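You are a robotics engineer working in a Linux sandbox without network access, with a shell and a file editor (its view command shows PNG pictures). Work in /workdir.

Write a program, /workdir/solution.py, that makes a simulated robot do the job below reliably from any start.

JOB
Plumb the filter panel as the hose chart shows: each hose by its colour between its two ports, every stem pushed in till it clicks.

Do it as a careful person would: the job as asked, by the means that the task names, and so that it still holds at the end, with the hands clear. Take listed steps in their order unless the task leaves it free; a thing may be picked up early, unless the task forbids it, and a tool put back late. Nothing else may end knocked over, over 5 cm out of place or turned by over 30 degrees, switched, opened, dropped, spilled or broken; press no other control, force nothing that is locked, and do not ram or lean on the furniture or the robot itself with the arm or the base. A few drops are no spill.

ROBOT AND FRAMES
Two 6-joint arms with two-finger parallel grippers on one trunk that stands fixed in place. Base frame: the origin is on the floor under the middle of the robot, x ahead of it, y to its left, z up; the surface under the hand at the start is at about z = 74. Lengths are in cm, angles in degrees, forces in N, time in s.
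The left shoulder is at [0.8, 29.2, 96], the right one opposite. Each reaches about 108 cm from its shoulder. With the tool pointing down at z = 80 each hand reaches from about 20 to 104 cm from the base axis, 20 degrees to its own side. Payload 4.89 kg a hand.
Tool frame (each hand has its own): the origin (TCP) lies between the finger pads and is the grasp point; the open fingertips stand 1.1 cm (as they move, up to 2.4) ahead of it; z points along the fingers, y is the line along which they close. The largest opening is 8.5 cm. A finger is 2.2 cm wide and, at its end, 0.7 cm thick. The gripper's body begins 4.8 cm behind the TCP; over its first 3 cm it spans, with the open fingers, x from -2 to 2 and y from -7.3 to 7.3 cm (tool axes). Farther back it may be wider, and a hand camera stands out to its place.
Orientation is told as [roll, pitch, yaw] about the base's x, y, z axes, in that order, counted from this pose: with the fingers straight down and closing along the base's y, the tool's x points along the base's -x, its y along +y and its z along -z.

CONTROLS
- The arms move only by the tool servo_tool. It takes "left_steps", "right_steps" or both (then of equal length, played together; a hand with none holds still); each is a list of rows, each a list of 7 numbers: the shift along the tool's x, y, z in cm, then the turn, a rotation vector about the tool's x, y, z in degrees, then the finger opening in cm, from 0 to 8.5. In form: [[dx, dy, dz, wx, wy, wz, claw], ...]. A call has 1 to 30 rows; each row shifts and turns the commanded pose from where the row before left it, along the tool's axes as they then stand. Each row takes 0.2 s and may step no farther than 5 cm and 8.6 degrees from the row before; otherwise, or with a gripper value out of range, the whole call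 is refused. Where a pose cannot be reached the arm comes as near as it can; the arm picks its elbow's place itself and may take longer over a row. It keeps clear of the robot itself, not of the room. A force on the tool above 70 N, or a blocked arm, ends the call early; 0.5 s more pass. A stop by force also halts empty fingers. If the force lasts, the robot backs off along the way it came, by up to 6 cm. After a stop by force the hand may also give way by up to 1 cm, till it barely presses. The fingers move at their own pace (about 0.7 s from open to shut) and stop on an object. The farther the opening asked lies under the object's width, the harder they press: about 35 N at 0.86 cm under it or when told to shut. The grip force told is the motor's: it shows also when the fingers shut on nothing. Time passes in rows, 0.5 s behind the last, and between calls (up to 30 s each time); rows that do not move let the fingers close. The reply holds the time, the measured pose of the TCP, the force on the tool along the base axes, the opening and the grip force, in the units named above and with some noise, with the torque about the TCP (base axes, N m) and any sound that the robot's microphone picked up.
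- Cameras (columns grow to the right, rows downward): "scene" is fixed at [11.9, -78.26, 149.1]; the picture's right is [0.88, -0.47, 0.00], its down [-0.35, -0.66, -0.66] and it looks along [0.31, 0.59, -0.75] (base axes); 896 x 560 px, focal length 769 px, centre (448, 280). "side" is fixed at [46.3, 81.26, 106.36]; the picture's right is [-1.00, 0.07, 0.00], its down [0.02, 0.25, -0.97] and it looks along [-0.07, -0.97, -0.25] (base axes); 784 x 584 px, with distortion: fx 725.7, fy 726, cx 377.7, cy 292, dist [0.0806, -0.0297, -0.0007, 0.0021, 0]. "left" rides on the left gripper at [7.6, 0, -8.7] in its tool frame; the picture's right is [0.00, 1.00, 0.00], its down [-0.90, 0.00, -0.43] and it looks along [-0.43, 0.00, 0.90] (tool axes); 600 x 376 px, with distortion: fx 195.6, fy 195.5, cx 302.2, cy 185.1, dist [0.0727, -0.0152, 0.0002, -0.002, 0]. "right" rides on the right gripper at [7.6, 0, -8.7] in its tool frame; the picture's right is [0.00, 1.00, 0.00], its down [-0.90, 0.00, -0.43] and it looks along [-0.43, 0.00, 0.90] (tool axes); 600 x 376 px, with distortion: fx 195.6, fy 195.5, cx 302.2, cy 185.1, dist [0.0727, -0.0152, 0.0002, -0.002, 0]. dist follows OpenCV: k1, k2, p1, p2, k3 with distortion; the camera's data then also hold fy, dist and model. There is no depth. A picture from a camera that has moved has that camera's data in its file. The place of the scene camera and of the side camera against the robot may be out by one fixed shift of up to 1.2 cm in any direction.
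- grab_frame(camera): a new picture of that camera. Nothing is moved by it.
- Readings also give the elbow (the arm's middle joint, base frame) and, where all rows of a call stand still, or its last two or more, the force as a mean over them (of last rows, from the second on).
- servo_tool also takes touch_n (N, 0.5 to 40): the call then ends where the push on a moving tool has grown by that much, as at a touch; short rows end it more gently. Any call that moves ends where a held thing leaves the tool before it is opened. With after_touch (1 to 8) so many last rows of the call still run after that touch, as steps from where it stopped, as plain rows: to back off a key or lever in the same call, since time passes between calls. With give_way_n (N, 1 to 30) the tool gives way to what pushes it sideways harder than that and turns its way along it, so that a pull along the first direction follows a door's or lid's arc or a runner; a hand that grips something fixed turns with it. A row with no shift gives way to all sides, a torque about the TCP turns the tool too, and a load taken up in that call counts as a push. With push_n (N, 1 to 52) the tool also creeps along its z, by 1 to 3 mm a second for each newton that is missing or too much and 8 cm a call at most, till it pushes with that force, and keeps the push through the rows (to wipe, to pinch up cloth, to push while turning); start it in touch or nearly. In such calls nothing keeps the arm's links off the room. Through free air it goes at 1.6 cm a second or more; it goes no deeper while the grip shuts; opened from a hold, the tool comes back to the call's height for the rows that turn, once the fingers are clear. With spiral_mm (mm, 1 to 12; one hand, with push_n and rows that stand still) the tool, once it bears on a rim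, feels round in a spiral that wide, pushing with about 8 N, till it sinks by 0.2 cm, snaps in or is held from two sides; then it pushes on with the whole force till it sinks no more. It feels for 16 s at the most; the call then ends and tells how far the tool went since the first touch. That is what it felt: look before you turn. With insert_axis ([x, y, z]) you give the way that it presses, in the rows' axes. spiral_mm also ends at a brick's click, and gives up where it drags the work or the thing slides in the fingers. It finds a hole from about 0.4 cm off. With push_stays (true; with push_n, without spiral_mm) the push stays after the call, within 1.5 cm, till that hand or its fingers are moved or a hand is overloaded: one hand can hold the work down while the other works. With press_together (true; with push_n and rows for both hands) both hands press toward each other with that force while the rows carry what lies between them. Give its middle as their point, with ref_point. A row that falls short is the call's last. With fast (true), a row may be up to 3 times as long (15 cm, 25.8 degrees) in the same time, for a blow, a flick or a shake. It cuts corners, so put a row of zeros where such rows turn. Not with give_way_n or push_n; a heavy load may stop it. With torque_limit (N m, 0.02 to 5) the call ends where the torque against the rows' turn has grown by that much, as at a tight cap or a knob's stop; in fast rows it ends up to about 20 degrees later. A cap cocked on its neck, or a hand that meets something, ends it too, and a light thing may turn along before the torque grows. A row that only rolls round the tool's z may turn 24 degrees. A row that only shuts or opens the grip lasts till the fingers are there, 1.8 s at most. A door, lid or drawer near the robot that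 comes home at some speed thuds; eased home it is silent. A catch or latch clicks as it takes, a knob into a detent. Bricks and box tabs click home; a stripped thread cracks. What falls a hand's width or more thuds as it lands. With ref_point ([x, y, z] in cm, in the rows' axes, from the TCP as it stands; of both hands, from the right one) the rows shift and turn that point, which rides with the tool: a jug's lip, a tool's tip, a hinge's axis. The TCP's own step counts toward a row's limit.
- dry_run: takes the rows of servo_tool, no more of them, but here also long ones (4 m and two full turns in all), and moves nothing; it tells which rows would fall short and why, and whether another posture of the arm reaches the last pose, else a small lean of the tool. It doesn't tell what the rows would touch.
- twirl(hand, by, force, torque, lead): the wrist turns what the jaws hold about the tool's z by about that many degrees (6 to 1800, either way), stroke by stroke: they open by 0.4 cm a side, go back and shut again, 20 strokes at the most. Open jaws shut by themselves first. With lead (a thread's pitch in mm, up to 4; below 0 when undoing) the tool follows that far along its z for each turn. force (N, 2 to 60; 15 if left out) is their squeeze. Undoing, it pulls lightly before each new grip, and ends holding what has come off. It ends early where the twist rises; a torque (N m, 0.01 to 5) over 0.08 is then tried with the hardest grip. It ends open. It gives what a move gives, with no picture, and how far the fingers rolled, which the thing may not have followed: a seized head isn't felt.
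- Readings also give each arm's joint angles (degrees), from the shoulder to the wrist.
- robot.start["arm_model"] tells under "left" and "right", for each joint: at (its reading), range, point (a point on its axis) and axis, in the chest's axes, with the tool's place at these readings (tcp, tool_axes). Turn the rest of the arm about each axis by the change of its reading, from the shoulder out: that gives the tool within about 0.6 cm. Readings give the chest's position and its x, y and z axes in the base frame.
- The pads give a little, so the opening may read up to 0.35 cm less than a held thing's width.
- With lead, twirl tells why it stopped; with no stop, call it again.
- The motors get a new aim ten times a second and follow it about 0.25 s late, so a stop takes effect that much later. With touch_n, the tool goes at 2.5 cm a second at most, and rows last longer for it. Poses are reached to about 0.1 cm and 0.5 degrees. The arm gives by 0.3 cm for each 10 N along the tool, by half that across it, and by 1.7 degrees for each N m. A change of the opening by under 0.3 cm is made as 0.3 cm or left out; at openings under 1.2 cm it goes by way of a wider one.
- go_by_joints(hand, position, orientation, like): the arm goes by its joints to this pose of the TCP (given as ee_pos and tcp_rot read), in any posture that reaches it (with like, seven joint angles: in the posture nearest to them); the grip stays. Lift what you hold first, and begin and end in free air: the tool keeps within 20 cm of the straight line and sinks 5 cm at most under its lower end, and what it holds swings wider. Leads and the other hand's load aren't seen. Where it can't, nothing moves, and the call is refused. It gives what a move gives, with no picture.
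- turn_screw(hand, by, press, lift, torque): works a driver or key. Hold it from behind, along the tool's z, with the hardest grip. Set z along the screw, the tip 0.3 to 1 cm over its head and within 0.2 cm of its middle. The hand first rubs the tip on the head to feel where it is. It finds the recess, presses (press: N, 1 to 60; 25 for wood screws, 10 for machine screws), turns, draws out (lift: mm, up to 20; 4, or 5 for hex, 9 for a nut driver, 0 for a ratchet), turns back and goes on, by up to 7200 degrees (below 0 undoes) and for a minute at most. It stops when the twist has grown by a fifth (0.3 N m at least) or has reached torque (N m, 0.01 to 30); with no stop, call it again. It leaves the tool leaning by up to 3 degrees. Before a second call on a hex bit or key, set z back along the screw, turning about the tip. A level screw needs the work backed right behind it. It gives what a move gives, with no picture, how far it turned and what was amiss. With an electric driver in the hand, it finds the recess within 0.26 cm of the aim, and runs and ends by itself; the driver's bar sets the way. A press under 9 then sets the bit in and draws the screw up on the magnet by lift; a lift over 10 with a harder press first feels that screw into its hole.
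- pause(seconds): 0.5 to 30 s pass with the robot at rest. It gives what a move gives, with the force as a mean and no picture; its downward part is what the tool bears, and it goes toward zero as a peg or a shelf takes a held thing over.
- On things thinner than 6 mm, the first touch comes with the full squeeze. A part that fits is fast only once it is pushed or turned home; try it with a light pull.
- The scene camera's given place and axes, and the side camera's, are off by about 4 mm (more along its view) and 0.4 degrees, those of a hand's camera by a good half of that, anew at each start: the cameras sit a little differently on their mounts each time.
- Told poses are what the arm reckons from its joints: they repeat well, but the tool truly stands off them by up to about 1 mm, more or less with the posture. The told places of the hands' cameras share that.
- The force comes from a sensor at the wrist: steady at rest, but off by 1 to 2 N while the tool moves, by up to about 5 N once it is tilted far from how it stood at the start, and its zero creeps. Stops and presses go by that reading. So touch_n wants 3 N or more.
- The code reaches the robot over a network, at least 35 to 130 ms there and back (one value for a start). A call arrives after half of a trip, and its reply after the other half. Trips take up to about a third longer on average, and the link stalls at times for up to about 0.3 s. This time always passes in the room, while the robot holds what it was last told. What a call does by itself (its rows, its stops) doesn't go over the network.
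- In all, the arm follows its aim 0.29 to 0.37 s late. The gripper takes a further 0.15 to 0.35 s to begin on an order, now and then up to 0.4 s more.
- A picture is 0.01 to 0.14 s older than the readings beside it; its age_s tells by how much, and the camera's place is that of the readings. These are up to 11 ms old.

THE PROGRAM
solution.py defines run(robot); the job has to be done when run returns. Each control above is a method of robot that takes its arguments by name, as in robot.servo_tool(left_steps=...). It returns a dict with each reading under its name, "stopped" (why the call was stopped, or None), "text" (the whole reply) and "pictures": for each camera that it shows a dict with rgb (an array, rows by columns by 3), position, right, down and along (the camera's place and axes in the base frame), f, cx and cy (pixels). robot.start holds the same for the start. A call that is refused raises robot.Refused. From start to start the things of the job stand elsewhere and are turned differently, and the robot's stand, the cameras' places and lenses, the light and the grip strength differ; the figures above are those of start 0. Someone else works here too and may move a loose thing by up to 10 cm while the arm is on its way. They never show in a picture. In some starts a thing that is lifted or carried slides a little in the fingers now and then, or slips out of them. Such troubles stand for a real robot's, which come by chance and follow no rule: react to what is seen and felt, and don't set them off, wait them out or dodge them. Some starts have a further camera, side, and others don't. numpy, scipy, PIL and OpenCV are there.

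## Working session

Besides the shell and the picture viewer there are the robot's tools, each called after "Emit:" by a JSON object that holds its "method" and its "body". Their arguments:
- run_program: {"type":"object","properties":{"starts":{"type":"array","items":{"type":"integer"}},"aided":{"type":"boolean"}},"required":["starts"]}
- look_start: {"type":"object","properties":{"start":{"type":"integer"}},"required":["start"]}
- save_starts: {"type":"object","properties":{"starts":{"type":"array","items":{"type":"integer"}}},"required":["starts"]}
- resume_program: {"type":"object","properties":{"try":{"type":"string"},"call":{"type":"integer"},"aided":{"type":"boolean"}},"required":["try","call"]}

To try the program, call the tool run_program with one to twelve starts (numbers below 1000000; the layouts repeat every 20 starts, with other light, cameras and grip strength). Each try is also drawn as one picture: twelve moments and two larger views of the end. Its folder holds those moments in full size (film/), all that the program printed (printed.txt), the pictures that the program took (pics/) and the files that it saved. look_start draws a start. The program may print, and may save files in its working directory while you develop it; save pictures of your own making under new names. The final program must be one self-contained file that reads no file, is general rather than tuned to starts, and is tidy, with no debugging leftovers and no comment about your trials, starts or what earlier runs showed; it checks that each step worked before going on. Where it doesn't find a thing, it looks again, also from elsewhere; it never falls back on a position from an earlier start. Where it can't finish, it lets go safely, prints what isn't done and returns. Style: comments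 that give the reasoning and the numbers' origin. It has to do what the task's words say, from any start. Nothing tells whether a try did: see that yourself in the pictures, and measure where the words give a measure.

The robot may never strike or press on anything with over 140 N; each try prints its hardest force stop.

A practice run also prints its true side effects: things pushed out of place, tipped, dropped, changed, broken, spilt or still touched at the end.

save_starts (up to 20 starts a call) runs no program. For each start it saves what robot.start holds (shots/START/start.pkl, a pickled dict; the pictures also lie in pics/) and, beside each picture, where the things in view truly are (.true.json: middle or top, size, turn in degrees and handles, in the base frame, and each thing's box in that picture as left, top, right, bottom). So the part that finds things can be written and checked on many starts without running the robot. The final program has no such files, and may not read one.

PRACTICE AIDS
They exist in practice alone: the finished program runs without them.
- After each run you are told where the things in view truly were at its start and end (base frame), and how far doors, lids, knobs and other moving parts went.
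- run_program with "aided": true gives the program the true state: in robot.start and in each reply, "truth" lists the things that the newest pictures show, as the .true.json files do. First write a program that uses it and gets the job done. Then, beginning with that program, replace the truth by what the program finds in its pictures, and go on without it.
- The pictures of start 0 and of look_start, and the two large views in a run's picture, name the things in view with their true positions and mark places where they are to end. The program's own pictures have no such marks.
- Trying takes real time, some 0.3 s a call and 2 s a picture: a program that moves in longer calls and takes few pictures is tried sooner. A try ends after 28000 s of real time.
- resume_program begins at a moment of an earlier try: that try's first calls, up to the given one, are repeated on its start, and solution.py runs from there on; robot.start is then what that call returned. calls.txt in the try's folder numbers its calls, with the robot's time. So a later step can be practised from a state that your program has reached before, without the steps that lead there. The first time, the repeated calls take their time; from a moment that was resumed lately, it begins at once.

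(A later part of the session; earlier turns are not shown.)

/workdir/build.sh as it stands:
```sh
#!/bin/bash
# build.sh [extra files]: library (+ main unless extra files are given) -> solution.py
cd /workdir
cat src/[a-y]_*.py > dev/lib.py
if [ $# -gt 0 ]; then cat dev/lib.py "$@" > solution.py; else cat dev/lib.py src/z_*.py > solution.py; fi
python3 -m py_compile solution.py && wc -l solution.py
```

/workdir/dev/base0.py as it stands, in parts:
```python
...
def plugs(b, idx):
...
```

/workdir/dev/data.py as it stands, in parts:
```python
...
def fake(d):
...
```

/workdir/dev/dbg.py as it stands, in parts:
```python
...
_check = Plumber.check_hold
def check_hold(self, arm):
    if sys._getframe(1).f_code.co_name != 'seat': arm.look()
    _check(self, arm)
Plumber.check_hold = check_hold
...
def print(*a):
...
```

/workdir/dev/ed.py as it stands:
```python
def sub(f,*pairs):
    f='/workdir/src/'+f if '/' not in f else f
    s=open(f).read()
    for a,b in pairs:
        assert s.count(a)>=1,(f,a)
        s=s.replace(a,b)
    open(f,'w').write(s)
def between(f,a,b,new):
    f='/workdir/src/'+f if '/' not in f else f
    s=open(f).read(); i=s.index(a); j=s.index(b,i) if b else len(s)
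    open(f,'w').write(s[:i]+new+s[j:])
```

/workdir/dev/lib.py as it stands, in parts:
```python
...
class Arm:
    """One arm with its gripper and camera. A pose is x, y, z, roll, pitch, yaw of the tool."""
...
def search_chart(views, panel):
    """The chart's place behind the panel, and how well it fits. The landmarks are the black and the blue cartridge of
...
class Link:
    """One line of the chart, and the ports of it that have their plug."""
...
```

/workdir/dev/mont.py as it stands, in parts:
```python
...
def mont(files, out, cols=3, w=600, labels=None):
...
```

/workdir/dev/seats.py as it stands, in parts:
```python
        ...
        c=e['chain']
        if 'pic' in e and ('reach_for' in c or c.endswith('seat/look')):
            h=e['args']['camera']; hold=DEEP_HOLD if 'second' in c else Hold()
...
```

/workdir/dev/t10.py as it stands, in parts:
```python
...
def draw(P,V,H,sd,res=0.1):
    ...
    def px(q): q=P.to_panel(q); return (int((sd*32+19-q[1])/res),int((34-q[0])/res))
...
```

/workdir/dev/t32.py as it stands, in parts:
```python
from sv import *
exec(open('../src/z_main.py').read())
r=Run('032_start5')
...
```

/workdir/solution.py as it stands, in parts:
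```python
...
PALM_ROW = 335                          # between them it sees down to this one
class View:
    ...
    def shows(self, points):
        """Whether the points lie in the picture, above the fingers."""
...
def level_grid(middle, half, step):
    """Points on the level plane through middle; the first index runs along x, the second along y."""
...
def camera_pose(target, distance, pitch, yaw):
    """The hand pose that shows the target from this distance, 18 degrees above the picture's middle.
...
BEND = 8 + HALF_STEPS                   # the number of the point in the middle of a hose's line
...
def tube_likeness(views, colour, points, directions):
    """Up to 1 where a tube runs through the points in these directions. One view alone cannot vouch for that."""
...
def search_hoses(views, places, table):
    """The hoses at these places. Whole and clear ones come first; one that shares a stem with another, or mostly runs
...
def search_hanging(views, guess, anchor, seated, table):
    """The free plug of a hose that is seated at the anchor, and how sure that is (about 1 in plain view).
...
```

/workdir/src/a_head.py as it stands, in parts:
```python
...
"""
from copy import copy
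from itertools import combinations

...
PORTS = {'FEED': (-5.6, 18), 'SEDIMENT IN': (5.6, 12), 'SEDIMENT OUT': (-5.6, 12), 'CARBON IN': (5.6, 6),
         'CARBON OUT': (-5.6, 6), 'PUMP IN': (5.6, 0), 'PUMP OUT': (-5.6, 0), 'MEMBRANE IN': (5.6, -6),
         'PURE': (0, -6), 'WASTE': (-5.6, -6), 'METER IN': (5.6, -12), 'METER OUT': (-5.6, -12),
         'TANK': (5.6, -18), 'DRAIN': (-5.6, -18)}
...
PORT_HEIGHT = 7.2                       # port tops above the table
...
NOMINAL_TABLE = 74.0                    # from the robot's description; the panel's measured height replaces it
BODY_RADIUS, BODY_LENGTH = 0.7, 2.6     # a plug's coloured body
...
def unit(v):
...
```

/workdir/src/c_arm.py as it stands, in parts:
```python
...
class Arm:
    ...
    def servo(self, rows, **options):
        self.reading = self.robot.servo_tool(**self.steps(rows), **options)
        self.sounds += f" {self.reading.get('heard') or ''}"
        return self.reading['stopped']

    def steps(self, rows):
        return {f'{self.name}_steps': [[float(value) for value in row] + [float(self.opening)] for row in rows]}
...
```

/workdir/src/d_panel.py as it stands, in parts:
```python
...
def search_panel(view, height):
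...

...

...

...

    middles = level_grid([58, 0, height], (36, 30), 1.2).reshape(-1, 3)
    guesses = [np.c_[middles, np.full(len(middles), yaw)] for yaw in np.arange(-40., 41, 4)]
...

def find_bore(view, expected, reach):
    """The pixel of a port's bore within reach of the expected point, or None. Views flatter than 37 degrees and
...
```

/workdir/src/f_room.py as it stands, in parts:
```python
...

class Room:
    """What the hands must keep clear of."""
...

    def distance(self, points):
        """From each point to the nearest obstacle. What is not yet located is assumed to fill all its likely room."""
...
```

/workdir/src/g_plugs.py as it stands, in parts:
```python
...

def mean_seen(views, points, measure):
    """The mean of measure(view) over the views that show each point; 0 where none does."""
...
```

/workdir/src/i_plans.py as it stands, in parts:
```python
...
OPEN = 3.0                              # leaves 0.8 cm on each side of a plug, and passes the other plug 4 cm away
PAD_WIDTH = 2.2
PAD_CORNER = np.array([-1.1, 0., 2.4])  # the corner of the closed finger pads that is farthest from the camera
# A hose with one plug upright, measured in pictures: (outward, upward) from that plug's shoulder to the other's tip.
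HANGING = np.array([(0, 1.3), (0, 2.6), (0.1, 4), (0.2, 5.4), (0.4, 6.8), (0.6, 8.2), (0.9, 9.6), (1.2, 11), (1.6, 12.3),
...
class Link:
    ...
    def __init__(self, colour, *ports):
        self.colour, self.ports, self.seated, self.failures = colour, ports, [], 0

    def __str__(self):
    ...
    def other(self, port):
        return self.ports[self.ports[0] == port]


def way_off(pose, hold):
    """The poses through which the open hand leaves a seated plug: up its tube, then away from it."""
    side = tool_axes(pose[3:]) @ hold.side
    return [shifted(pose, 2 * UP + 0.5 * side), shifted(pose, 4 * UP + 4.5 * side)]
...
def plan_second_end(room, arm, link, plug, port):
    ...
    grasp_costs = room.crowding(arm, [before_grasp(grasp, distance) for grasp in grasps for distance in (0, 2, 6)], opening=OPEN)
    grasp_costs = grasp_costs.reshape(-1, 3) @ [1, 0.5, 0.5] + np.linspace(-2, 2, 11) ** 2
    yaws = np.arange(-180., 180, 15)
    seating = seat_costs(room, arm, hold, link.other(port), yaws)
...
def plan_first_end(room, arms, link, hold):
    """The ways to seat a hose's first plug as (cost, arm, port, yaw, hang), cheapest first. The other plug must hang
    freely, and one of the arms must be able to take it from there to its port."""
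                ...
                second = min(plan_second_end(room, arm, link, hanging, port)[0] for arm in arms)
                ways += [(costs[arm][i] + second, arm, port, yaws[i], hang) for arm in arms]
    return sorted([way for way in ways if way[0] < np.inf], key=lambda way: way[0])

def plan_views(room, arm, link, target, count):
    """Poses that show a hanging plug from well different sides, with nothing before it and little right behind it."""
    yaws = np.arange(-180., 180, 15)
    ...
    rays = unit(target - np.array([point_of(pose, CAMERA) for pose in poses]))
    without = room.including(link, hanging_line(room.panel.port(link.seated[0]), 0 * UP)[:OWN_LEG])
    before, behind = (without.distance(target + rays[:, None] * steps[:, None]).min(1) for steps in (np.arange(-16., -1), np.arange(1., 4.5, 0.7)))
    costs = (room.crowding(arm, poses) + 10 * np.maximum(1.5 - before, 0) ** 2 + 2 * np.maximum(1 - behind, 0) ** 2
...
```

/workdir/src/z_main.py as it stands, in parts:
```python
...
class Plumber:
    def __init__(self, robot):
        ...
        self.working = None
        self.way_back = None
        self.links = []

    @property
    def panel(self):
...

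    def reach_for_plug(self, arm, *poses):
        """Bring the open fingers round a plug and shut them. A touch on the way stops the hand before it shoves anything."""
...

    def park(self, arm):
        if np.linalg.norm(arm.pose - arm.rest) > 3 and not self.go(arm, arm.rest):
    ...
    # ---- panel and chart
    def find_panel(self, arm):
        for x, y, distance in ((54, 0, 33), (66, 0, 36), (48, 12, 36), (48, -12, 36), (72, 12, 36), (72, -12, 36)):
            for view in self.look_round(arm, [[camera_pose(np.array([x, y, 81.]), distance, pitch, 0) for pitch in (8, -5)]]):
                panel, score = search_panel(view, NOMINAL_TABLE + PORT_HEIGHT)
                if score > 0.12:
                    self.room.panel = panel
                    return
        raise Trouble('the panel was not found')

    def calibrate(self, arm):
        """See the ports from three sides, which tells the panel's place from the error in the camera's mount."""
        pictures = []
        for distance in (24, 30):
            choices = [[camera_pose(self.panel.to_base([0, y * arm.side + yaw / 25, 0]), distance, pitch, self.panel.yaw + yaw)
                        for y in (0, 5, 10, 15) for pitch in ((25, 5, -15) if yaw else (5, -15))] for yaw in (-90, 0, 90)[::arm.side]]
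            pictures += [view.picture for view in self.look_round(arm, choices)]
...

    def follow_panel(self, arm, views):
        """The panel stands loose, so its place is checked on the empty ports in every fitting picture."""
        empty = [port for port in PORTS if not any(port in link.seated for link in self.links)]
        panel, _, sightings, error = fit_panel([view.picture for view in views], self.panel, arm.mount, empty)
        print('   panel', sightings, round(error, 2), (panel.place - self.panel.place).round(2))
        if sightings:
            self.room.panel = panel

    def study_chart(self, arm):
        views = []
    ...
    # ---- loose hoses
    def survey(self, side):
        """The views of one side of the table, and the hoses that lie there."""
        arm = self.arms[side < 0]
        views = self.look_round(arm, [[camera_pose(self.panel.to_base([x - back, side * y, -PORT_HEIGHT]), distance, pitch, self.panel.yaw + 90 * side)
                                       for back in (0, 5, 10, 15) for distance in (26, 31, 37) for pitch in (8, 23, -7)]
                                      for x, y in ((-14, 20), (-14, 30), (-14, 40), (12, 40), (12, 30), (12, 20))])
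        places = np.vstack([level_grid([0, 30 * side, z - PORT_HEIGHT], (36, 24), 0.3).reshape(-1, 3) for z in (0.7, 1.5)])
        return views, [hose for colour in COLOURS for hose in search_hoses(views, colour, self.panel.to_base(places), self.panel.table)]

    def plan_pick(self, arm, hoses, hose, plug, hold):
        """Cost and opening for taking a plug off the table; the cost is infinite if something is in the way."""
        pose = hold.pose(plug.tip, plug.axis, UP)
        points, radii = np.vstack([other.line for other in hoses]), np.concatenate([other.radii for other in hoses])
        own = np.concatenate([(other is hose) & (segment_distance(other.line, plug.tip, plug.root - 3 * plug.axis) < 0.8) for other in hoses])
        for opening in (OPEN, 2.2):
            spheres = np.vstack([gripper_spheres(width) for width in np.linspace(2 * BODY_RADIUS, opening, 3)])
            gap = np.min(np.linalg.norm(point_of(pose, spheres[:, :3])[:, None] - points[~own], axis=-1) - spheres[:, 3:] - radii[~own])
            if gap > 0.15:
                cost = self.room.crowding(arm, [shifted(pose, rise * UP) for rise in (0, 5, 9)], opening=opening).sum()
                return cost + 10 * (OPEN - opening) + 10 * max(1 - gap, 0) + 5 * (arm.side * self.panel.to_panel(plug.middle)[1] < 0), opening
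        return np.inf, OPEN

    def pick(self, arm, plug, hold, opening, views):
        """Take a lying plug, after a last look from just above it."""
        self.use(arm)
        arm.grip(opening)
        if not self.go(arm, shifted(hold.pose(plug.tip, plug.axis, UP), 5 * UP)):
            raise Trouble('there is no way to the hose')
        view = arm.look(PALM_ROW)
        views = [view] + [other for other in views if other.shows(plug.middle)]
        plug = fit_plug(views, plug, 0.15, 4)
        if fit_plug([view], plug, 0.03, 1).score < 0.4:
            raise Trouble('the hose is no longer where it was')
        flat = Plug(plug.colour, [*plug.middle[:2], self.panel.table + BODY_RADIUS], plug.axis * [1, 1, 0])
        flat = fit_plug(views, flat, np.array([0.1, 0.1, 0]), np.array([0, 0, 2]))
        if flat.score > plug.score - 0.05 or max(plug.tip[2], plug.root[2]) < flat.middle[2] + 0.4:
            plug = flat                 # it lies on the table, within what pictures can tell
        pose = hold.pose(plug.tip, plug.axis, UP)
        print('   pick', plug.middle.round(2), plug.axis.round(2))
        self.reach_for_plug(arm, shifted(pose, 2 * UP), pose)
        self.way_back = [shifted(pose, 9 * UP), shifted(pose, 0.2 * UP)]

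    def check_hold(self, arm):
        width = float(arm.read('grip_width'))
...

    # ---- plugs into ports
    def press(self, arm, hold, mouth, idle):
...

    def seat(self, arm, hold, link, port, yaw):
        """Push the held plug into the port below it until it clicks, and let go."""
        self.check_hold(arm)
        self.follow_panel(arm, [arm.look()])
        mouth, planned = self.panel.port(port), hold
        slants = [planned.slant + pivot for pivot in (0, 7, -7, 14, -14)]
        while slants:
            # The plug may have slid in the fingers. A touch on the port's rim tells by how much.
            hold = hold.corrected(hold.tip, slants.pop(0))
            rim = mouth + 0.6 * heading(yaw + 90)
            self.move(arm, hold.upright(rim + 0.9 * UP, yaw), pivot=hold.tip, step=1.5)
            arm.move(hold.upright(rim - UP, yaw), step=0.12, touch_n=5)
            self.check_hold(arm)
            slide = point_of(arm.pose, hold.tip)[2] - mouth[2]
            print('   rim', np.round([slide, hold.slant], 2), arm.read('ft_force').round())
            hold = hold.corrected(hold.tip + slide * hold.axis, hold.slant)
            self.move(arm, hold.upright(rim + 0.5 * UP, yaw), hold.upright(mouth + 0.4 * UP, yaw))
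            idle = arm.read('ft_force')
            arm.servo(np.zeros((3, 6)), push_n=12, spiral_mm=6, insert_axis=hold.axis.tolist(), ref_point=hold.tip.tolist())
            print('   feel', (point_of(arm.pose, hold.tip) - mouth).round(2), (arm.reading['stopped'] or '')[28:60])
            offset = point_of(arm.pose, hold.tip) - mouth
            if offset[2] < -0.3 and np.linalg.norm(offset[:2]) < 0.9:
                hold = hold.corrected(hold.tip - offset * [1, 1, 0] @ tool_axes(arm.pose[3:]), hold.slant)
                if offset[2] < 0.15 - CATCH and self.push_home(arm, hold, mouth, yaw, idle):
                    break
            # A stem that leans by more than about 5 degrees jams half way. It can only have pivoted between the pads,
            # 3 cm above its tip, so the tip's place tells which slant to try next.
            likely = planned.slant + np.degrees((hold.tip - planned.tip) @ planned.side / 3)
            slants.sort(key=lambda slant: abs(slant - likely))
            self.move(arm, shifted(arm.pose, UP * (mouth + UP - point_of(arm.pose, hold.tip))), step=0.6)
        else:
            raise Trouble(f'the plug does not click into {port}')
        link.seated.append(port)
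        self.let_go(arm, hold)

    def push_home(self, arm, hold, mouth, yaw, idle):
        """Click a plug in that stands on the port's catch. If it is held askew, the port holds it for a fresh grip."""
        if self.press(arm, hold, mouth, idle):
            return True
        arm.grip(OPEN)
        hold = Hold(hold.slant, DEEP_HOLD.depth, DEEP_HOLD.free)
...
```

```bash
cd /workdir && python3 - <<'E'
import sys; sys.path.insert(0,'dev')
from ed import *
between('d_panel.py','    middles = level_grid([58','def find_bore','''    def refined(guess):
        return guess + climb(lambda offsets, number: fit(guess + offsets, max(1 - number / 10, 0.25)), [0.7, 0.7, 0, 2], 12)

    middles = level_grid([58, 0, height], (36, 30), 1.2).reshape(-1, 3)
    guesses = [np.c_[middles, np.full(len(middles), yaw)] for yaw in np.arange(-40., 41, 4)]
    guesses = np.array([places[fit(places, 1.2).argmax()] for places in guesses])
    places = np.array([refined(guess) for guess in guesses[np.argsort(-fit(guesses, 1.2))[:6]]])
    scores = fit(places, 0.5)
    return Panel(places[scores.argmax()]), scores.max()


''')
sub('g_plugs.py',('''def mean_seen(''','''def plug_rise(views, colour, mouth):
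    """How far a plug in a port stands above its seat, or None if the port has none.

    The body's sides and the tube together show 0.5 or more where there is a plug, and 0.2 at most where there is none."""
    views = [view for view in views if view.shows(mouth) and view.shows(mouth + 4 * UP)]
    plug = fit_plug(views, Plug(colour, mouth + (SHOULDER + 0.3) * UP, -UP), np.array([0.1, 0.1, 0.3]), 1)
    sides = outline_contrast(views, colour, plug.middle[None], plug.axis[None], 0.22, True)[0, SIDES]
    tube = tube_likeness(views, colour, plug.root + np.linspace(0.8, 2.4, 5)[:, None] * UP, -plug.axis).mean()
    rise = plug.middle - SHOULDER * UP - mouth
    return rise[2] if sides + tube > 0.38 and np.linalg.norm(rise[:2]) < 0.6 and -0.7 < rise[2] < STEM_LENGTH else None


def mean_seen('''))
sub('i_plans.py',
('''        self.colour, self.ports, self.seated, self.failures = colour, ports, [], 0
''','''        self.colour, self.ports, self.seated = colour, ports, []
        self.out = heading(0.)          # the side to which the hose's free end hangs
        self.failures = self.shifts = 0
        self.random = np.random.default_rng(0)
'''),
('''        return self.ports[self.ports[0] == port]
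''','''        return self.ports[self.ports[0] == port]

    def whim(self, count=None):
        """Random costs that grow with the failures, so that what has failed is not tried the same way again."""
        return 8 * self.failures * self.random.random(count)
'''),
("+ np.linspace(-2, 2, 11) ** 2\n","+ np.linspace(-2, 2, 11) ** 2 + link.whim(11)\n"),
("def plan_views(room, arm, link, target, count):\n    \"\"\"Poses that show a hanging plug from well different sides, with nothing before it and little right behind it.\"\"\"",
 "def plan_views(room, arm, link, port, target, count):\n    \"\"\"Poses that show a plug at or beside a port from well different sides, with nothing before it and little right\n    behind it.\"\"\""),
("room.panel.port(link.seated[0]), 0 * UP)[:OWN_LEG])\n    before","room.panel.port(port), 0 * UP)[:OWN_LEG])\n    before"),
('''def way_off(pose, hold):''','''class Grasp:
    """A way to take a loose hose: by a plug, or by a piece of its tube that is treated as one."""

    def __init__(self, hose, plug, hold):
        self.hose, self.plug, self.hold = hose, plug, hold
        self.radius = BODY_RADIUS if plug in hose.plugs else TUBE_RADIUS
        self.pose = hold.pose(plug.tip, plug.axis, UP)

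    def cost(self, room, arm, hoses):
        """Cost and finger opening; the cost is infinite if something is in the way."""
        points, radii = np.vstack([hose.line for hose in hoses]), np.concatenate([hose.radii for hose in hoses])
        own = np.concatenate([np.full(len(hose.line), hose is self.hose) for hose in hoses])
        others = ~own | (segment_distance(points, self.plug.tip, self.plug.root - 3 * self.plug.axis) > 0.8)
        for opening in 2 * self.radius + np.array([1.6, 0.8]):
            spheres = np.vstack([gripper_spheres(width) for width in np.linspace(2 * self.radius, opening, 3)])
            gaps = np.linalg.norm(point_of(self.pose, spheres[:, :3])[:, None] - points[others], axis=-1) - spheres[:, 3:] - radii[others]
            if (gap := gaps.min(initial=1)) > 0.15:
                crowding = room.crowding(arm, [shifted(self.pose, rise * UP) for rise in (0, 5, 9)], opening=opening).sum()
                far_side = arm.side * room.panel.to_panel(self.plug.middle)[1] < 0
                return crowding + 10 * (2.6 + 2 * self.radius - opening - gap) + 5 * far_side, opening
        return np.inf, OPEN

    def load(self):
        return np.c_[(self.hose.line - self.pose[:3]) @ tool_axes(self.pose[3:]), self.hose.radii + 0.3][::2]

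    def upending(self, room, arm):
        """The poses, as far as there is room, that stand the hose on its open end, so that what hangs on it slides off."""
        across, poses = np.cross(UP, self.hose.forward), []
        for angle in (20, 40, 60, 75):
            turn = Rotation.from_rotvec(across * angle, degrees=True).as_matrix()
            poses.append(np.r_[self.hose.mouth + turn @ (self.pose[:3] - self.hose.mouth) + (1 + angle / 30) * UP,
                               tool_angles(turn @ tool_axes(self.pose[3:]))])
        return poses[:np.cumprod(room.clearance(arm, poses, opening=2 * self.radius) > 0.5).sum()]


def grasps_to_shift(hose, table):
    """Ways to lift a hose aside, each with the number of its place along the hose's line. A tube is so thin that only
    upright fingers get round it on the table."""
    for number, plug in zip((5, len(hose.line) - 6), hose.plugs):
        for slant in (33, 55, 75, 90):
            yield number, Grasp(hose, plug, Hold(slant))
    for number in range(12, len(hose.tube) + 4, 3):
        point, axis = hose.line[number], unit((hose.line[number + 1] - hose.line[number - 1]) * [1, 1, 0])
        point = np.r_[point[:2], max(point[2] - 0.35, table + TUBE_RADIUS)]
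        for way in (axis, -axis):
            yield number, Grasp(hose, Plug(hose.colour, point + way, way), Hold(90, 0.15))


def plan_shift(room, arms, link, hoses):
    """The arm, grasp, opening and upending poses with which to lay a hose aside so that one for the link comes free.

    A hose that lies across the held leg would be caught on the hand; one across the other leg slides off."""
    wanted = [hose for hose in hoses if hose.colour == link.colour]
    near = cKDTree(np.vstack([hose.line for hose in wanted]))
    options = []
    for hose in [hose for hose in hoses if near.query(hose.line)[0].min() < 2]:
        burden = hose.burden(hoses)
        crossed = burden.max() > 0.1
        for number, grasp in grasps_to_shift(hose, room.panel.table):
            caught = burden[min(number, BEND - 3):max(number, BEND + 3) + 1].max()
            for arm in arms:
                cost, opening = grasp.cost(room, arm, hoses)
                if cost < np.inf:
                    poses = grasp.upending(room, arm) if crossed else []
                    cost = (0.2 * cost + 20 * caught + 8 * burden.max() - 2 * len(poses) + 8 * crossed + 6 * (hose not in wanted)
                            + 5 * (grasp.radius < BODY_RADIUS) + 3 * (len(hose.plugs) < 2) + link.whim())
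                    options.append((cost, arm, grasp, opening, poses))
    if not options:
        raise Trouble('no hose can be got hold of')
    return min(options, key=lambda option: option[0])[1:]


def plan_laying(room, arm, grasp, hoses):
    """Hand poses that lay the held hose beside the panel, best first: clear of the others, and easy to take again."""
    hose, plug, panel = grasp.hose, grasp.plug, room.panel
    others = cKDTree(np.vstack([other.line[:, :2] for other in hoses if other is not hose] + [np.zeros(2)]))
    middle = (hose.mouth + hose.line[BEND]) / 2

    def laid(hold, plug, radius, turn, spot):
        axis, centre = unit(turn @ plug.axis * [1, 1, 0]), turn @ (plug.middle - middle) + spot
        return hold.pose(np.r_[centre[:2], panel.table + radius + 0.1] + axis * PLUG_LENGTH / 2, axis, UP)

    options = []
    for x, y, aside in product(np.arange(-5, 18, 2.), (33, 39, 45), (-70, -35, 0, 35, 70)):
        spot = panel.to_base([x, y * arm.side, 0])
        turn = about_z(panel.yaw - 90 * arm.side + aside - azimuth(hose.forward))
        line = (hose.line - middle) @ turn.T * [1, 1, 0] + np.r_[spot[:2], panel.table + 3]
        if box_distance(panel.to_panel(line)[:, :2] * [1, arm.side], *LAYING_ROOM).max() < 0 and room.distance(line).min() > 2.5:
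            cost = 3 * max(5 - others.query(line[:, :2])[0].min(), 0) ** 2 + (aside / 35) ** 2
            options.append((cost, laid(grasp.hold, plug, grasp.radius, turn, spot), laid(Hold(), hose.plugs[0], BODY_RADIUS, turn, spot)))
    if not options:
        return [grasp.pose]
    costs, poses, retakes = map(np.array, zip(*options))
    costs += 0.3 * room.crowding(arm, poses, opening=OPEN) + 0.3 * np.minimum(room.crowding(arm, retakes, opening=OPEN), 200)
    return [poses[i] for i in np.argsort(costs)[:4] if costs[i] < np.inf] + [grasp.pose]


def way_off(pose, hold):'''),
("PAD_WIDTH = 2.2\n","PAD_WIDTH = 2.2\nLAYING_ROOM = (-9, 23.5), (21, 53)      # the table beside the panel, in the panel frame with y outward\n"))
sub('a_head.py',("import combinations","import combinations, product"))
sub('c_arm.py',("        self.reading = self.robot.servo_tool(**self.steps(rows), **options)\n","""        try:
            self.reading = self.robot.servo_tool(**self.steps(rows), **options)
        except self.robot.Refused as refusal:
            raise Trouble(f'the robot refused a move: {refusal}')
"""))

f='z_main.py'
sub(f,("        self.way_back = None\n        self.links = []\n","        self.put_back = None            # how to get rid of what the hand holds, should the step fail\n        self.links = []\n"))
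between(f,'    def reach_for_plug','    def park','''    def take(self, arm, *poses, radius=BODY_RADIUS):
        """Bring the open fingers round a plug and shut them. A touch on the way stops the hand before it shoves anything."""
        arm.move(*poses, step=0.5, touch_n=6)
        if np.linalg.norm(arm.pose[:3] - poses[-1][:3]) > 0.6:
            raise Trouble('the fingers met something on their way')
        arm.grip(0.)
        self.check_hold(arm, radius)

    def check_hold(self, arm, radius=BODY_RADIUS):
        width = float(arm.read('grip_width'))
        if abs(width - 2 * radius) > 0.28:
            raise Trouble(f'the fingers are {width:.1f} cm apart instead of {2 * radius:.1f}')

''')
between(f,'    def find_panel','    def calibrate','''    def find_panel(self, arm):
        """Look down on the table, first where the panel last was, until it is in plain view."""
        spots = [self.panel.origin[:2]] * bool(self.panel) + [(54, 0), (66, 0), (48, 12), (48, -12), (72, 12), (72, -12)]
        height = self.panel.origin[2] if self.panel else NOMINAL_TABLE + PORT_HEIGHT
        for spot in spots:
            for view in self.look_round(arm, [[camera_pose(np.r_[spot, height], distance, pitch, 0) for distance in (34, 39) for pitch in (8, -5)]]):
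                panel, score = search_panel(view, height)
                print('   found', round(score, 2), panel.place.round(2))
                if score > 0.45:
                    if self.panel is None or np.abs(panel.place - self.panel.place).max() > 0.7:    # else the finer place stays
                        self.room.panel = panel
                    return view
        raise Trouble('the panel was not found')

''')
between(f,'    def follow_panel','    def study_chart','''    def follow_panel(self, arm, views):
        """The panel stands loose, so its place is checked on the empty ports in every fitting picture."""
        empty = [port for port in PORTS if not any(port in link.seated for link in self.links)]
        panel, _, sightings, error = fit_panel([view.picture for view in views], self.panel, arm.mount, empty)
        print('   panel', sightings, round(error, 2), (panel.place - self.panel.place).round(2))
        if sightings:
            self.room.panel = panel

''')
between(f,'    def survey','    # ---- plugs into ports','''    def survey(self, side):
        """The views of the table on one side of the panel (1 left, -1 right, 0 the middle), and the hoses that lie there."""
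        arm = self.arms[side < 0] if side else self.working
        if side:
            choices = [[camera_pose(self.panel.to_base([x - back, side * y, -PORT_HEIGHT]), distance, pitch, self.panel.yaw + 90 * side)
                        for back in (0, 5, 10, 15) for distance in (26, 31, 37) for pitch in (8, 23, -7)]
                       for x, y in ((-14, 20), (-14, 30), (-14, 40), (12, 40), (12, 30), (12, 20))]
            middle, heights = 29 * side, (0.7, 1.6)
        else:
            choices = [[camera_pose(self.panel.to_base([x, y * arm.side, -4]), distance, pitch, self.panel.yaw + yaw)
                        for distance in (30, 35, 40) for yaw in (90 * arm.side, 0) for pitch in (8, -7)]
                       for x, y in ((-10, 14), (-10, 0), (-10, -14), (6, -14), (6, 0), (6, 14))]
            middle, heights = 0, np.arange(0.7, 8, 0.9)
        views = self.look_round(arm, choices)
        if len(views) < 2:
            return views, []
        places = np.vstack([level_grid([0, middle, z - PORT_HEIGHT], (36, 28), 0.3).reshape(-1, 3) for z in heights])
        places = self.panel.to_base(places[(side == 0) | (np.abs(places[:, :2]) > [8.5, 15]).any(1)])
        above = replace(self.room, standing={}).distance(places)        # a plug rests on something, or on a hose that does
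        return views, search_hoses(views, places[(above > 0.4) & (above < 1.7)], self.panel.table)

    def find_hoses(self, link):
        """Views and hoses of a part of the table that has a hose for the link. The side of its ports is looked at first,
        unless a hose may have fallen on the panel."""
        side = 1 if max(PORTS[port][1] for port in link.ports) >= 0 else -1
        for part in (0, side, -side) if self.may_have_dropped else (side, 0, -side):
            views, hoses = self.survey(part)
            print(' survey', part, [(hose.colour, len(hose.plugs), round(float(hose.burden(hoses).max()), 1)) for hose in hoses])
            if any(hose.colour == link.colour for hose in hoses):
                return views, hoses
            self.may_have_dropped &= part != 0
        raise Trouble('no hose of that colour is to be seen')

    def look_closer(self, arm, plug, views):
        """A lying plug's pose after a last look from just above it."""
        view = arm.look(PALM_ROW)
        plug = fit_plug([view, *views], plug, 0.15, 4)
        if fit_plug([view], plug, 0.03, 1).score < 0.4:
            raise Trouble('the hose is no longer where it was')
        flat = Plug(plug.colour, [*plug.middle[:2], self.panel.table + BODY_RADIUS], plug.axis * [1, 1, 0])
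        flat = fit_plug([view, *views], flat, np.array([0.1, 0.1, 0]), np.array([0, 0, 2]))
        on_table = flat.score > plug.score - 0.05 or max(plug.tip[2], plug.root[2]) < flat.middle[2] + 0.4
        return flat if on_table else plug

    def pick(self, arm, grasp, opening, views, hoses):
        self.use(arm)
        arm.grip(opening)
        pose = grasp.pose
        if not self.go(arm, shifted(pose, 5 * UP)):
            raise Trouble('there is no way to the hose')
        if grasp.radius == BODY_RADIUS:
            plug = self.look_closer(arm, grasp.plug, views)
            pose = grasp.hold.pose(plug.tip, plug.axis, UP)
            print('   pick', plug.middle.round(2), plug.axis.round(2))
        self.put_back = lambda: self.lay_down(arm, grasp, hoses)
        self.take(arm, shifted(pose, 2 * UP), pose, radius=grasp.radius)

    def lay_down(self, arm, grasp, hoses):
        for pose in plan_laying(self.room, arm, grasp, hoses):
            if self.go(arm, shifted(pose, 6 * UP), grasp.load()):
                print('   lay', self.panel.to_panel(pose[:3]).round(1), pose[3:].round())
                self.check_hold(arm, grasp.radius)
                arm.move(pose, step=0.6, touch_n=8)
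                arm.grip(2 * grasp.radius + 1)
                self.put_back = None
                return self.move(arm, shifted(arm.pose, 6 * UP))
        raise Trouble('there is no place for the hose')

    def shift_hose(self, link, views, hoses):
        """Lift a hose out of a heap, or from where it lies badly, and lay it on a free spot."""
        link.shifts += 1
        arm, grasp, opening, upending = plan_shift(self.room, self.arms, link, hoses)
        print(' shift', arm.name, grasp.hose.colour, grasp.plug.middle.round(1), grasp.radius, grasp.hold.slant, opening, len(upending))
        self.pick(arm, grasp, opening, views, hoses)
        self.move(arm, *upending, shifted([grasp.pose, *upending][-1], 9 * UP), step=1.2)
        self.check_hold(arm, grasp.radius)
        self.lay_down(arm, grasp, hoses)

''')
between(f,'    def seat(',None,'''    def seat(self, arm, hold, link, port, yaw):
        """Push the held plug into the port below it until it clicks, and let go."""
        self.check_hold(arm)
        view = arm.look()
        self.follow_panel(arm, [view])
        mouth, planned = self.panel.port(port), hold
        print('   bore', view.shows(mouth), find_bore(view, mouth, 0.5) is not None)
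        slants = [planned.slant + pivot for pivot in (0, 7, -7)]
        while slants:
            # The plug may have slid in the fingers. A touch on the port's rim tells by how much.
            hold = hold.corrected(hold.tip, slants.pop(0))
            rim = mouth + 0.6 * heading(yaw + 90)
            self.move(arm, hold.upright(rim + 0.9 * UP, yaw), pivot=hold.tip, step=1.5)
            touched = arm.move(hold.upright(rim - UP, yaw), step=0.12, touch_n=5)
            self.check_hold(arm)
            slide = point_of(arm.pose, hold.tip)[2] - mouth[2]
            print('   rim', np.round([slide, hold.slant], 2), arm.read('ft_force').round())
            if not touched:
                break
            hold = hold.corrected(hold.tip + slide * hold.axis, hold.slant)
            self.move(arm, hold.upright(rim + 0.5 * UP, yaw), hold.upright(mouth + 0.4 * UP, yaw))
            idle = arm.read('ft_force')
            arm.servo(np.zeros((3, 6)), push_n=12, spiral_mm=6, insert_axis=hold.axis.tolist(), ref_point=hold.tip.tolist())
            print('   feel', (point_of(arm.pose, hold.tip) - mouth).round(2), (arm.reading['stopped'] or '')[28:60])
            offset = point_of(arm.pose, hold.tip) - mouth
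            if not (0.25 < -offset[2] < CATCH + 0.3 and np.linalg.norm(offset[:2]) < 0.9):
                break                   # the tip is still on the rim, or has slipped off it
            hold = hold.corrected(hold.tip - offset * [1, 1, 0] @ tool_axes(arm.pose[3:]), hold.slant)
            if -offset[2] > CATCH - 0.15:
                return self.push_home(arm, hold, link, port, yaw, idle)
            # A stem that leans by more than about 5 degrees jams half way. It can only have pivoted between the pads,
            # 3 cm above its tip, so the tip's place tells which slant to try next.
            likely = planned.slant + np.degrees((hold.tip - planned.tip) @ planned.side / 3)
            slants.sort(key=lambda slant: abs(slant - likely))
            self.move(arm, shifted(arm.pose, UP * (mouth + UP - point_of(arm.pose, hold.tip))), step=0.6)
        raise Trouble(f'the plug does not go into {port}')

    def push_home(self, arm, hold, link, port, yaw, idle):
        """Click a plug in that stands on the port's catch, and let go. If it is held askew, the port holds it for a
        fresh grip."""
        mouth = self.panel.port(port)
        if not self.press(arm, hold, mouth, idle):
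            arm.grip(OPEN)
            hold = Hold(hold.slant, DEEP_HOLD.depth, DEEP_HOLD.free)
            self.take(arm, hold.upright(mouth - CATCH * UP, yaw))
            if not self.press(arm, hold, mouth, idle):
                raise Trouble(f'the plug does not click into {port}')
        link.seated.append(port)
        self.put_back = None
        self.let_go(arm, hold)

    def let_go(self, arm, hold):
        arm.grip(OPEN)
        arm.move(*way_off(arm.pose, hold))

    def first_end(self, link):
        views, hoses = self.find_hoses(link)
        # A hose under another one would take it along. Shifting does not go on for ever, though.
        free = [hose for hose in hoses if hose.colour == link.colour and len(hose.plugs) == 2
                and (hose.burden(hoses).max() < 0.35 or link.shifts >= 4)]
        options = []
        for hold in (Hold(), Hold(45), Hold(57)):
            ways = plan_first_end(self.room, self.arms, link, hold) if free else []
            for hose in free:
                for plug, hang in zip(hose.plugs, np.sign(hose.turning) * np.array([1, -1])):
                    grasp = Grasp(hose, plug, hold)
                    for arm in self.arms:
                        extra, opening = grasp.cost(self.room, arm, hoses)
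                        options += [(cost + extra + link.whim(), arm, grasp, opening, port, yaw, hang)
                                    for cost, *way, port, yaw in ways if way == [arm, hang] and extra < np.inf]
            if options:
                break
        else:
            return self.shift_hose(link, views, hoses)
        cost, arm, grasp, opening, port, yaw, hang = min(options, key=lambda option: option[0])
        print(' first', len(hoses), round(cost), arm.name, grasp.plug.middle.round(1), opening, port, round(yaw), hang, hold.slant)
        self.pick(arm, grasp, opening, views, hoses)
        self.move(arm, shifted(arm.pose, 9 * UP), step=2.5)
        self.check_hold(arm)
        if not self.go(arm, hold.upright(self.panel.port(port) + 6 * UP, yaw), hold.load(hang)):
            raise Trouble(f'there is no way to {port}')
        link.out = heading(yaw + 90 * hang)
        self.seat(arm, hold, link, port, yaw)

    def second_end(self, link):
        first, hold = link.seated[0], DEEP_HOLD
        port, anchor = link.other(first), self.panel.port(first)
        seated = np.array([self.panel.port(name) for other in self.links for name in other.seated])
        guess = hanging_plug(link.colour, anchor, link.out)
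        arm = min(self.arms, key=lambda arm: plan_second_end(self.room, arm, link, guess, first)[0] + 4 * (arm is not self.working))
        self.use(arm)
        arm.grip(OPEN)
        views, rating = [], 0
        for pose in plan_views(self.room, arm, link, first, guess.root, 5):
            views += self.look_round(arm, [[pose]])
            if len(views) >= 2:
                plug, rating = search_hanging(views, guess, anchor, seated, self.panel.table)
                print(' hanging', arm.name, len(views), round(rating, 2), plug.middle.round(2))
                if rating > 0.6 - 0.05 * len(views):
                    break
        if rating < 0.15:
            raise Trouble('the hanging plug is not to be seen')
        link.out = unit((plug.middle - anchor) * [1, 1, 0])
        self.note_hoses()
        self.follow_panel(arm, views)
        cost, grasp, carry = plan_second_end(self.room, arm, link, plug, first)
        if cost == np.inf:
            raise Trouble('the hanging plug cannot be reached')
        print(' second', round(cost), grasp[3:].round(), carry[-1][5])
        if not self.go(arm, before_grasp(grasp, 6)):
            raise Trouble('there is no way to the hanging plug')
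        plug = search_hanging(views + [arm.look(PALM_ROW)], guess, anchor, seated, self.panel.table)[0]
        print(' final', plug.middle.round(2), plug.axis.round(2))
        grasp = hold.pose(plug.tip, plug.axis, tool_axes(grasp[3:]) @ hold.side)
        self.take(arm, before_grasp(grasp, 4), grasp)
        carry.insert(0, shifted(grasp, 1.5 * UP + 0.5 * link.out))
        self.put_back = lambda: arm.move(*carry[np.argmin([np.linalg.norm(pose[:3] - arm.pose[:3]) for pose in carry])::-1], grasp,
                                         pivot=hold.tip, touch_n=10)
        self.move(arm, *carry, pivot=hold.tip, step=2.5)
        self.seat(arm, hold, link, port, carry[-1][5])

    def note_hoses(self):
        """Tell the room how the hoses stand on the panel."""
        self.room.standing = {}
        for link in self.links:
            if mouths := [self.panel.port(port) for port in link.seated]:
                self.room.standing[link] = self.panel.to_panel(arch(*mouths) if mouths[1:] else hanging_line(mouths[0], link.out))

    # ---- checking and mending
    def recover(self):
        """Put back what the hand holds, and get the hand into free air."""
        arm, put_back, self.put_back = self.working, self.put_back, None
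        if put_back and arm.opening == 0:
            if arm.grip(0.) > 0.3:
                arm.move(shifted(arm.pose, 4 * UP), step=1.5)
                with suppress(Trouble):
                    put_back()
            else:
                self.may_have_dropped = True
        arm.grip(OPEN)
        arm.move(shifted(arm.pose, 3 * UP - 3 * tool_axes(arm.pose[3:])[:, 2]), step=2)

    def review(self):
        """Look where the panel is and what its ports have in them, and push home a plug that stands loose."""
        arm = self.working
        above = self.find_panel(arm)
        views = self.look_round(arm, [[camera_pose(self.panel.to_base([0, y, 0]), distance, pitch, self.panel.yaw + yaw + more)
                                       for distance in (28, 33, 38) for pitch in (-35, -22) for more in (0, -np.sign(yaw) * 15)]
                                      for y, yaw in ((-10, 60), (-8, 10), (8, -10), (10, -60))[::-arm.side]])
        self.follow_panel(arm, [above, *views])
        for link in [link for link in self.links if link.seated or link.failures]:
            for port in link.ports:
                rise = plug_rise(views, link.colour, self.panel.port(port))
                print('   review', port, port in link.seated, rise)
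                if (rise is not None and rise < 0.15) if port in link.seated else rise is None:
                    continue
                closer = self.look_round(self.working, [[pose] for pose in plan_views(self.room, self.working, link, port, self.panel.port(port) + 2.6 * UP, 3)])
                rise = plug_rise(closer if len(closer) > 1 else closer + views, link.colour, self.panel.port(port))
                print('   closer', port, len(closer), rise)
                if port in link.seated and (rise is None or rise > 0.3):
                    link.seated.remove(port)
                if port not in link.seated and rise is not None:
                    self.push_again(link, port, rise)
        self.note_hoses()

    def push_again(self, link, port, rise):
        """Take a plug that stands in its port, and push it home."""
        mouth, hold, yaws = self.panel.port(port), DEEP_HOLD, np.arange(-180., 180, 15)
        room = self.room.including(link, [mouth - 5 * UP])
        costs = np.array([seat_costs(room, arm, hold, port, yaws) + link.whim(len(yaws)) for arm in self.arms])
        which, best = np.unravel_index(costs.argmin(), costs.shape)
        arm, pose = self.arms[which], hold.upright(mouth + (rise - STEM_LENGTH) * UP, yaws[best])
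        self.use(arm)
        arm.grip(OPEN)
        near, far = way_off(pose, hold)
        if not self.go(arm, far):
            raise Trouble(f'there is no way to the plug in {port}')
        idle = arm.read('ft_force')
        self.take(arm, near, pose)
        if self.press(arm, hold, mouth, idle) or rise < 0.3:        # one that is already home does not click again
            link.seated.append(port)
        self.let_go(arm, hold)

    def prepare(self):
        left, right = self.arms
        self.find_panel(right)
        self.calibrate(right)
        self.study_chart(right)
        self.calibrate(left)

    def work(self):
        """One step after the other. The panel is reviewed after any trouble, and at the end. A link that keeps failing
        waits for the others, and is given up in the end."""
        sure = True
        for _ in range(60):
            link = min([link for link in self.links if len(link.seated) < 2 and link.failures < 8],
                       key=lambda link: link.failures // 4, default=None)
            if link is None and sure:
                return
            pops = sum(arm.sounds.count('pop') for arm in self.arms)
            print(' ##', link, sure, round(self.working.reading['t']))
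            try:
                if not sure:
                    self.review()
                elif link.seated:
                    self.second_end(link)
                else:
                    self.first_end(link)
                sure = (not sure or any(len(link.seated) < 2 for link in self.links)) and pops == sum(arm.sounds.count('pop') for arm in self.arms)
            except Trouble as trouble:
                print(f'{link or "last check"}: {trouble}')
                if link:
                    link.failures += 1
                self.recover()
                sure = not sure         # a review that fails is not repeated at once
            self.note_hoses()

    def finish(self):
        """Take both hands away, and tell what is not done."""
        for arm in self.arms:
            with suppress(Trouble):
                self.park(arm)
        for link in self.links:
            if len(link.seated) < 2:
                print(f'Not done: {link}')


def run(robot):
    plumber = Plumber(robot)
    try:
        plumber.prepare()
        plumber.work()
    except Trouble as trouble:
        print(f'The job is not finished: {trouble}')
    plumber.finish()
''')
sub(f,("        self.links = []\n\n","        self.may_have_dropped = False\n        self.links = []\n\n"))
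sub('a_head.py',("from copy import copy\n","from contextlib import suppress\nfrom dataclasses import dataclass, field, replace\n"))
between('f_room.py','class Room:','    def distance(self','''@dataclass
class Room:
    """What the hands must keep clear of."""
    arms: list
    panel: Panel = None
    chart: np.ndarray = None                        # middle of its lower edge and yaw
    standing: dict = field(default_factory=dict)    # link -> points along its hose, in the panel frame

    def including(self, link, line):
        """The room as it would be with the link's hose along this line."""
        return replace(self, standing={**self.standing, link: self.panel.to_panel(line)})

''')
sub('i_plans.py',("(cost, arm, port, yaw, hang)","(cost, arm, hang, port, yaw)"),("arm, port, yaws[i], hang) for","arm, hang, port, yaws[i]) for"))
sub('dev/dbg.py',("def check_hold(self, arm):","def check_hold(self, arm, radius=BODY_RADIUS):"),("_check(self, arm)","_check(self, arm, radius)"))
sub('dev/seats.py',("'reach_for' in c","'/take/' in c"))
E
./build.sh src/z_main.py dev/dbg.py; cd dev; python3 t41.py | cut -c1-150 | head -3; python3 -m pyflakes ../solution.py 2>&1 | head
```

```text
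1659 solution.py
0 [-0.12 -0.09 -0.08] [-0.17 -0.01 -0.15] 0.62 1.3 | 1 [-0.1  -0.16  0.07] [-0.3  -0.15 -0.06] 0.79 1.3
2 [ 0.01 -0.09  0.09] [-0.11 -0.22  0.03] 0.81 1.1 | 3 [-0.03 -0.05 -0.  ] [ 0.01 -0.07  0.15] 0.83 1.1
4 [-0.04 -0.19  0.03] [-0.09 -0.1  -0.25] 0.7 1.1 | 5 [ 0.08 -0.17  0.02] [ 0.09 -0.4  -0.12] 0.8 1.1
python3.13: No module named pyflakes
```

```bash
cd /workdir && python3 - <<'E'
import sys; sys.path.insert(0,'dev')
from ed import *
sub('z_main.py',("        link.shifts += 1\n","        link.shifts += 1\n        link.failures += link.shifts > 4\n"))
E
./build.sh src/z_main.py dev/dbg.py; cd dev; python3 t36.py >/dev/null; cat > t42.py <<'E'
from t10 import *
ims=[];labs=[]
for a,c in (('1l','yellow'),('1l','red'),('4r','blue'),('5l','yellow'),('5l','red'),('10l','red'),('10r','blue'),('10r','black'),('16r','black'),('18l','red'),('18r','blue'),('4l','red')):
    i,h=int(a[:-1]),'left' if a[-1]=='l' else 'right'
    d=load(i); P=d['panel']; sd=1 if h=='left' else -1; H=pickle.load(open(f'/tmp/s{i}{h}.pkl','rb'))
    arms=[Arm(fake(d),n) for n in ('left','right')]; room=Room(arms,P); room.chart=search_chart([d['view']],P)[0]*0+np.r_[P.to_base([28,0,-5.7]),P.yaw]
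    t=time.time(); arm,g,op,up=plan_shift(room,arms,Link(c,'A','B'),H); t1=time.time(); L=plan_laying(room,arm,g,H)
    print(a,c,arm.name,g.hose.colour,g.radius,g.hold.slant,op,len(up),len(L),round(t1-t,1),round(time.time()-t1,1))
    im=draw(P,d[h]['views'][1:],[],sd); px=lambda q:(int((sd*32+19-P.to_panel(q)[1])/0.1),int((34-P.to_panel(q)[0])/0.1))
    for s in (-1,1): cv2.line(im,px(point_of(g.pose,[-1.1,s*(op/2+0.35),2.3])),px(point_of(g.pose,[1.1,s*(op/2+0.35),2.3])),(0,255,0),4)
    for q in point_of(L[0],g.load()[:,:3]): cv2.circle(im,px(q),3,(255,0,255),-1)
    ims.append(im); labs.append(a+c)
mont(ims,'../v/a.png',6,300,labs)
E
python3 t42.py
```

```text
1660 solution.py
1l yellow left yellow 0.7 55 3.0 4 5 0.6 0.1
1l red left red 0.7 75 3.0 0 5 0.1 0.1
4r blue right blue 0.3 90 2.2 4 5 0.5 0.1
5l yellow left yellow 0.7 55 3.0 0 5 0.6 0.1
5l red left red 0.7 75 3.0 0 5 0.2 0.1
10l red left red 0.7 55 3.0 4 5 0.4 0.1
10r blue right blue 0.7 33 3.0 4 5 0.6 0.1
10r black right blue 0.7 33 3.0 4 5 0.6 0.1
16r black right black 0.7 55 3.0 4 5 0.4 0.1
18l red left yellow 0.7 55 2.2 4 5 0.5 0.1
18r blue right blue 0.7 75 3.0 0 5 0.4 0.1
4l red left red 0.7 55 3.0 0 5 0.2 0.1
```

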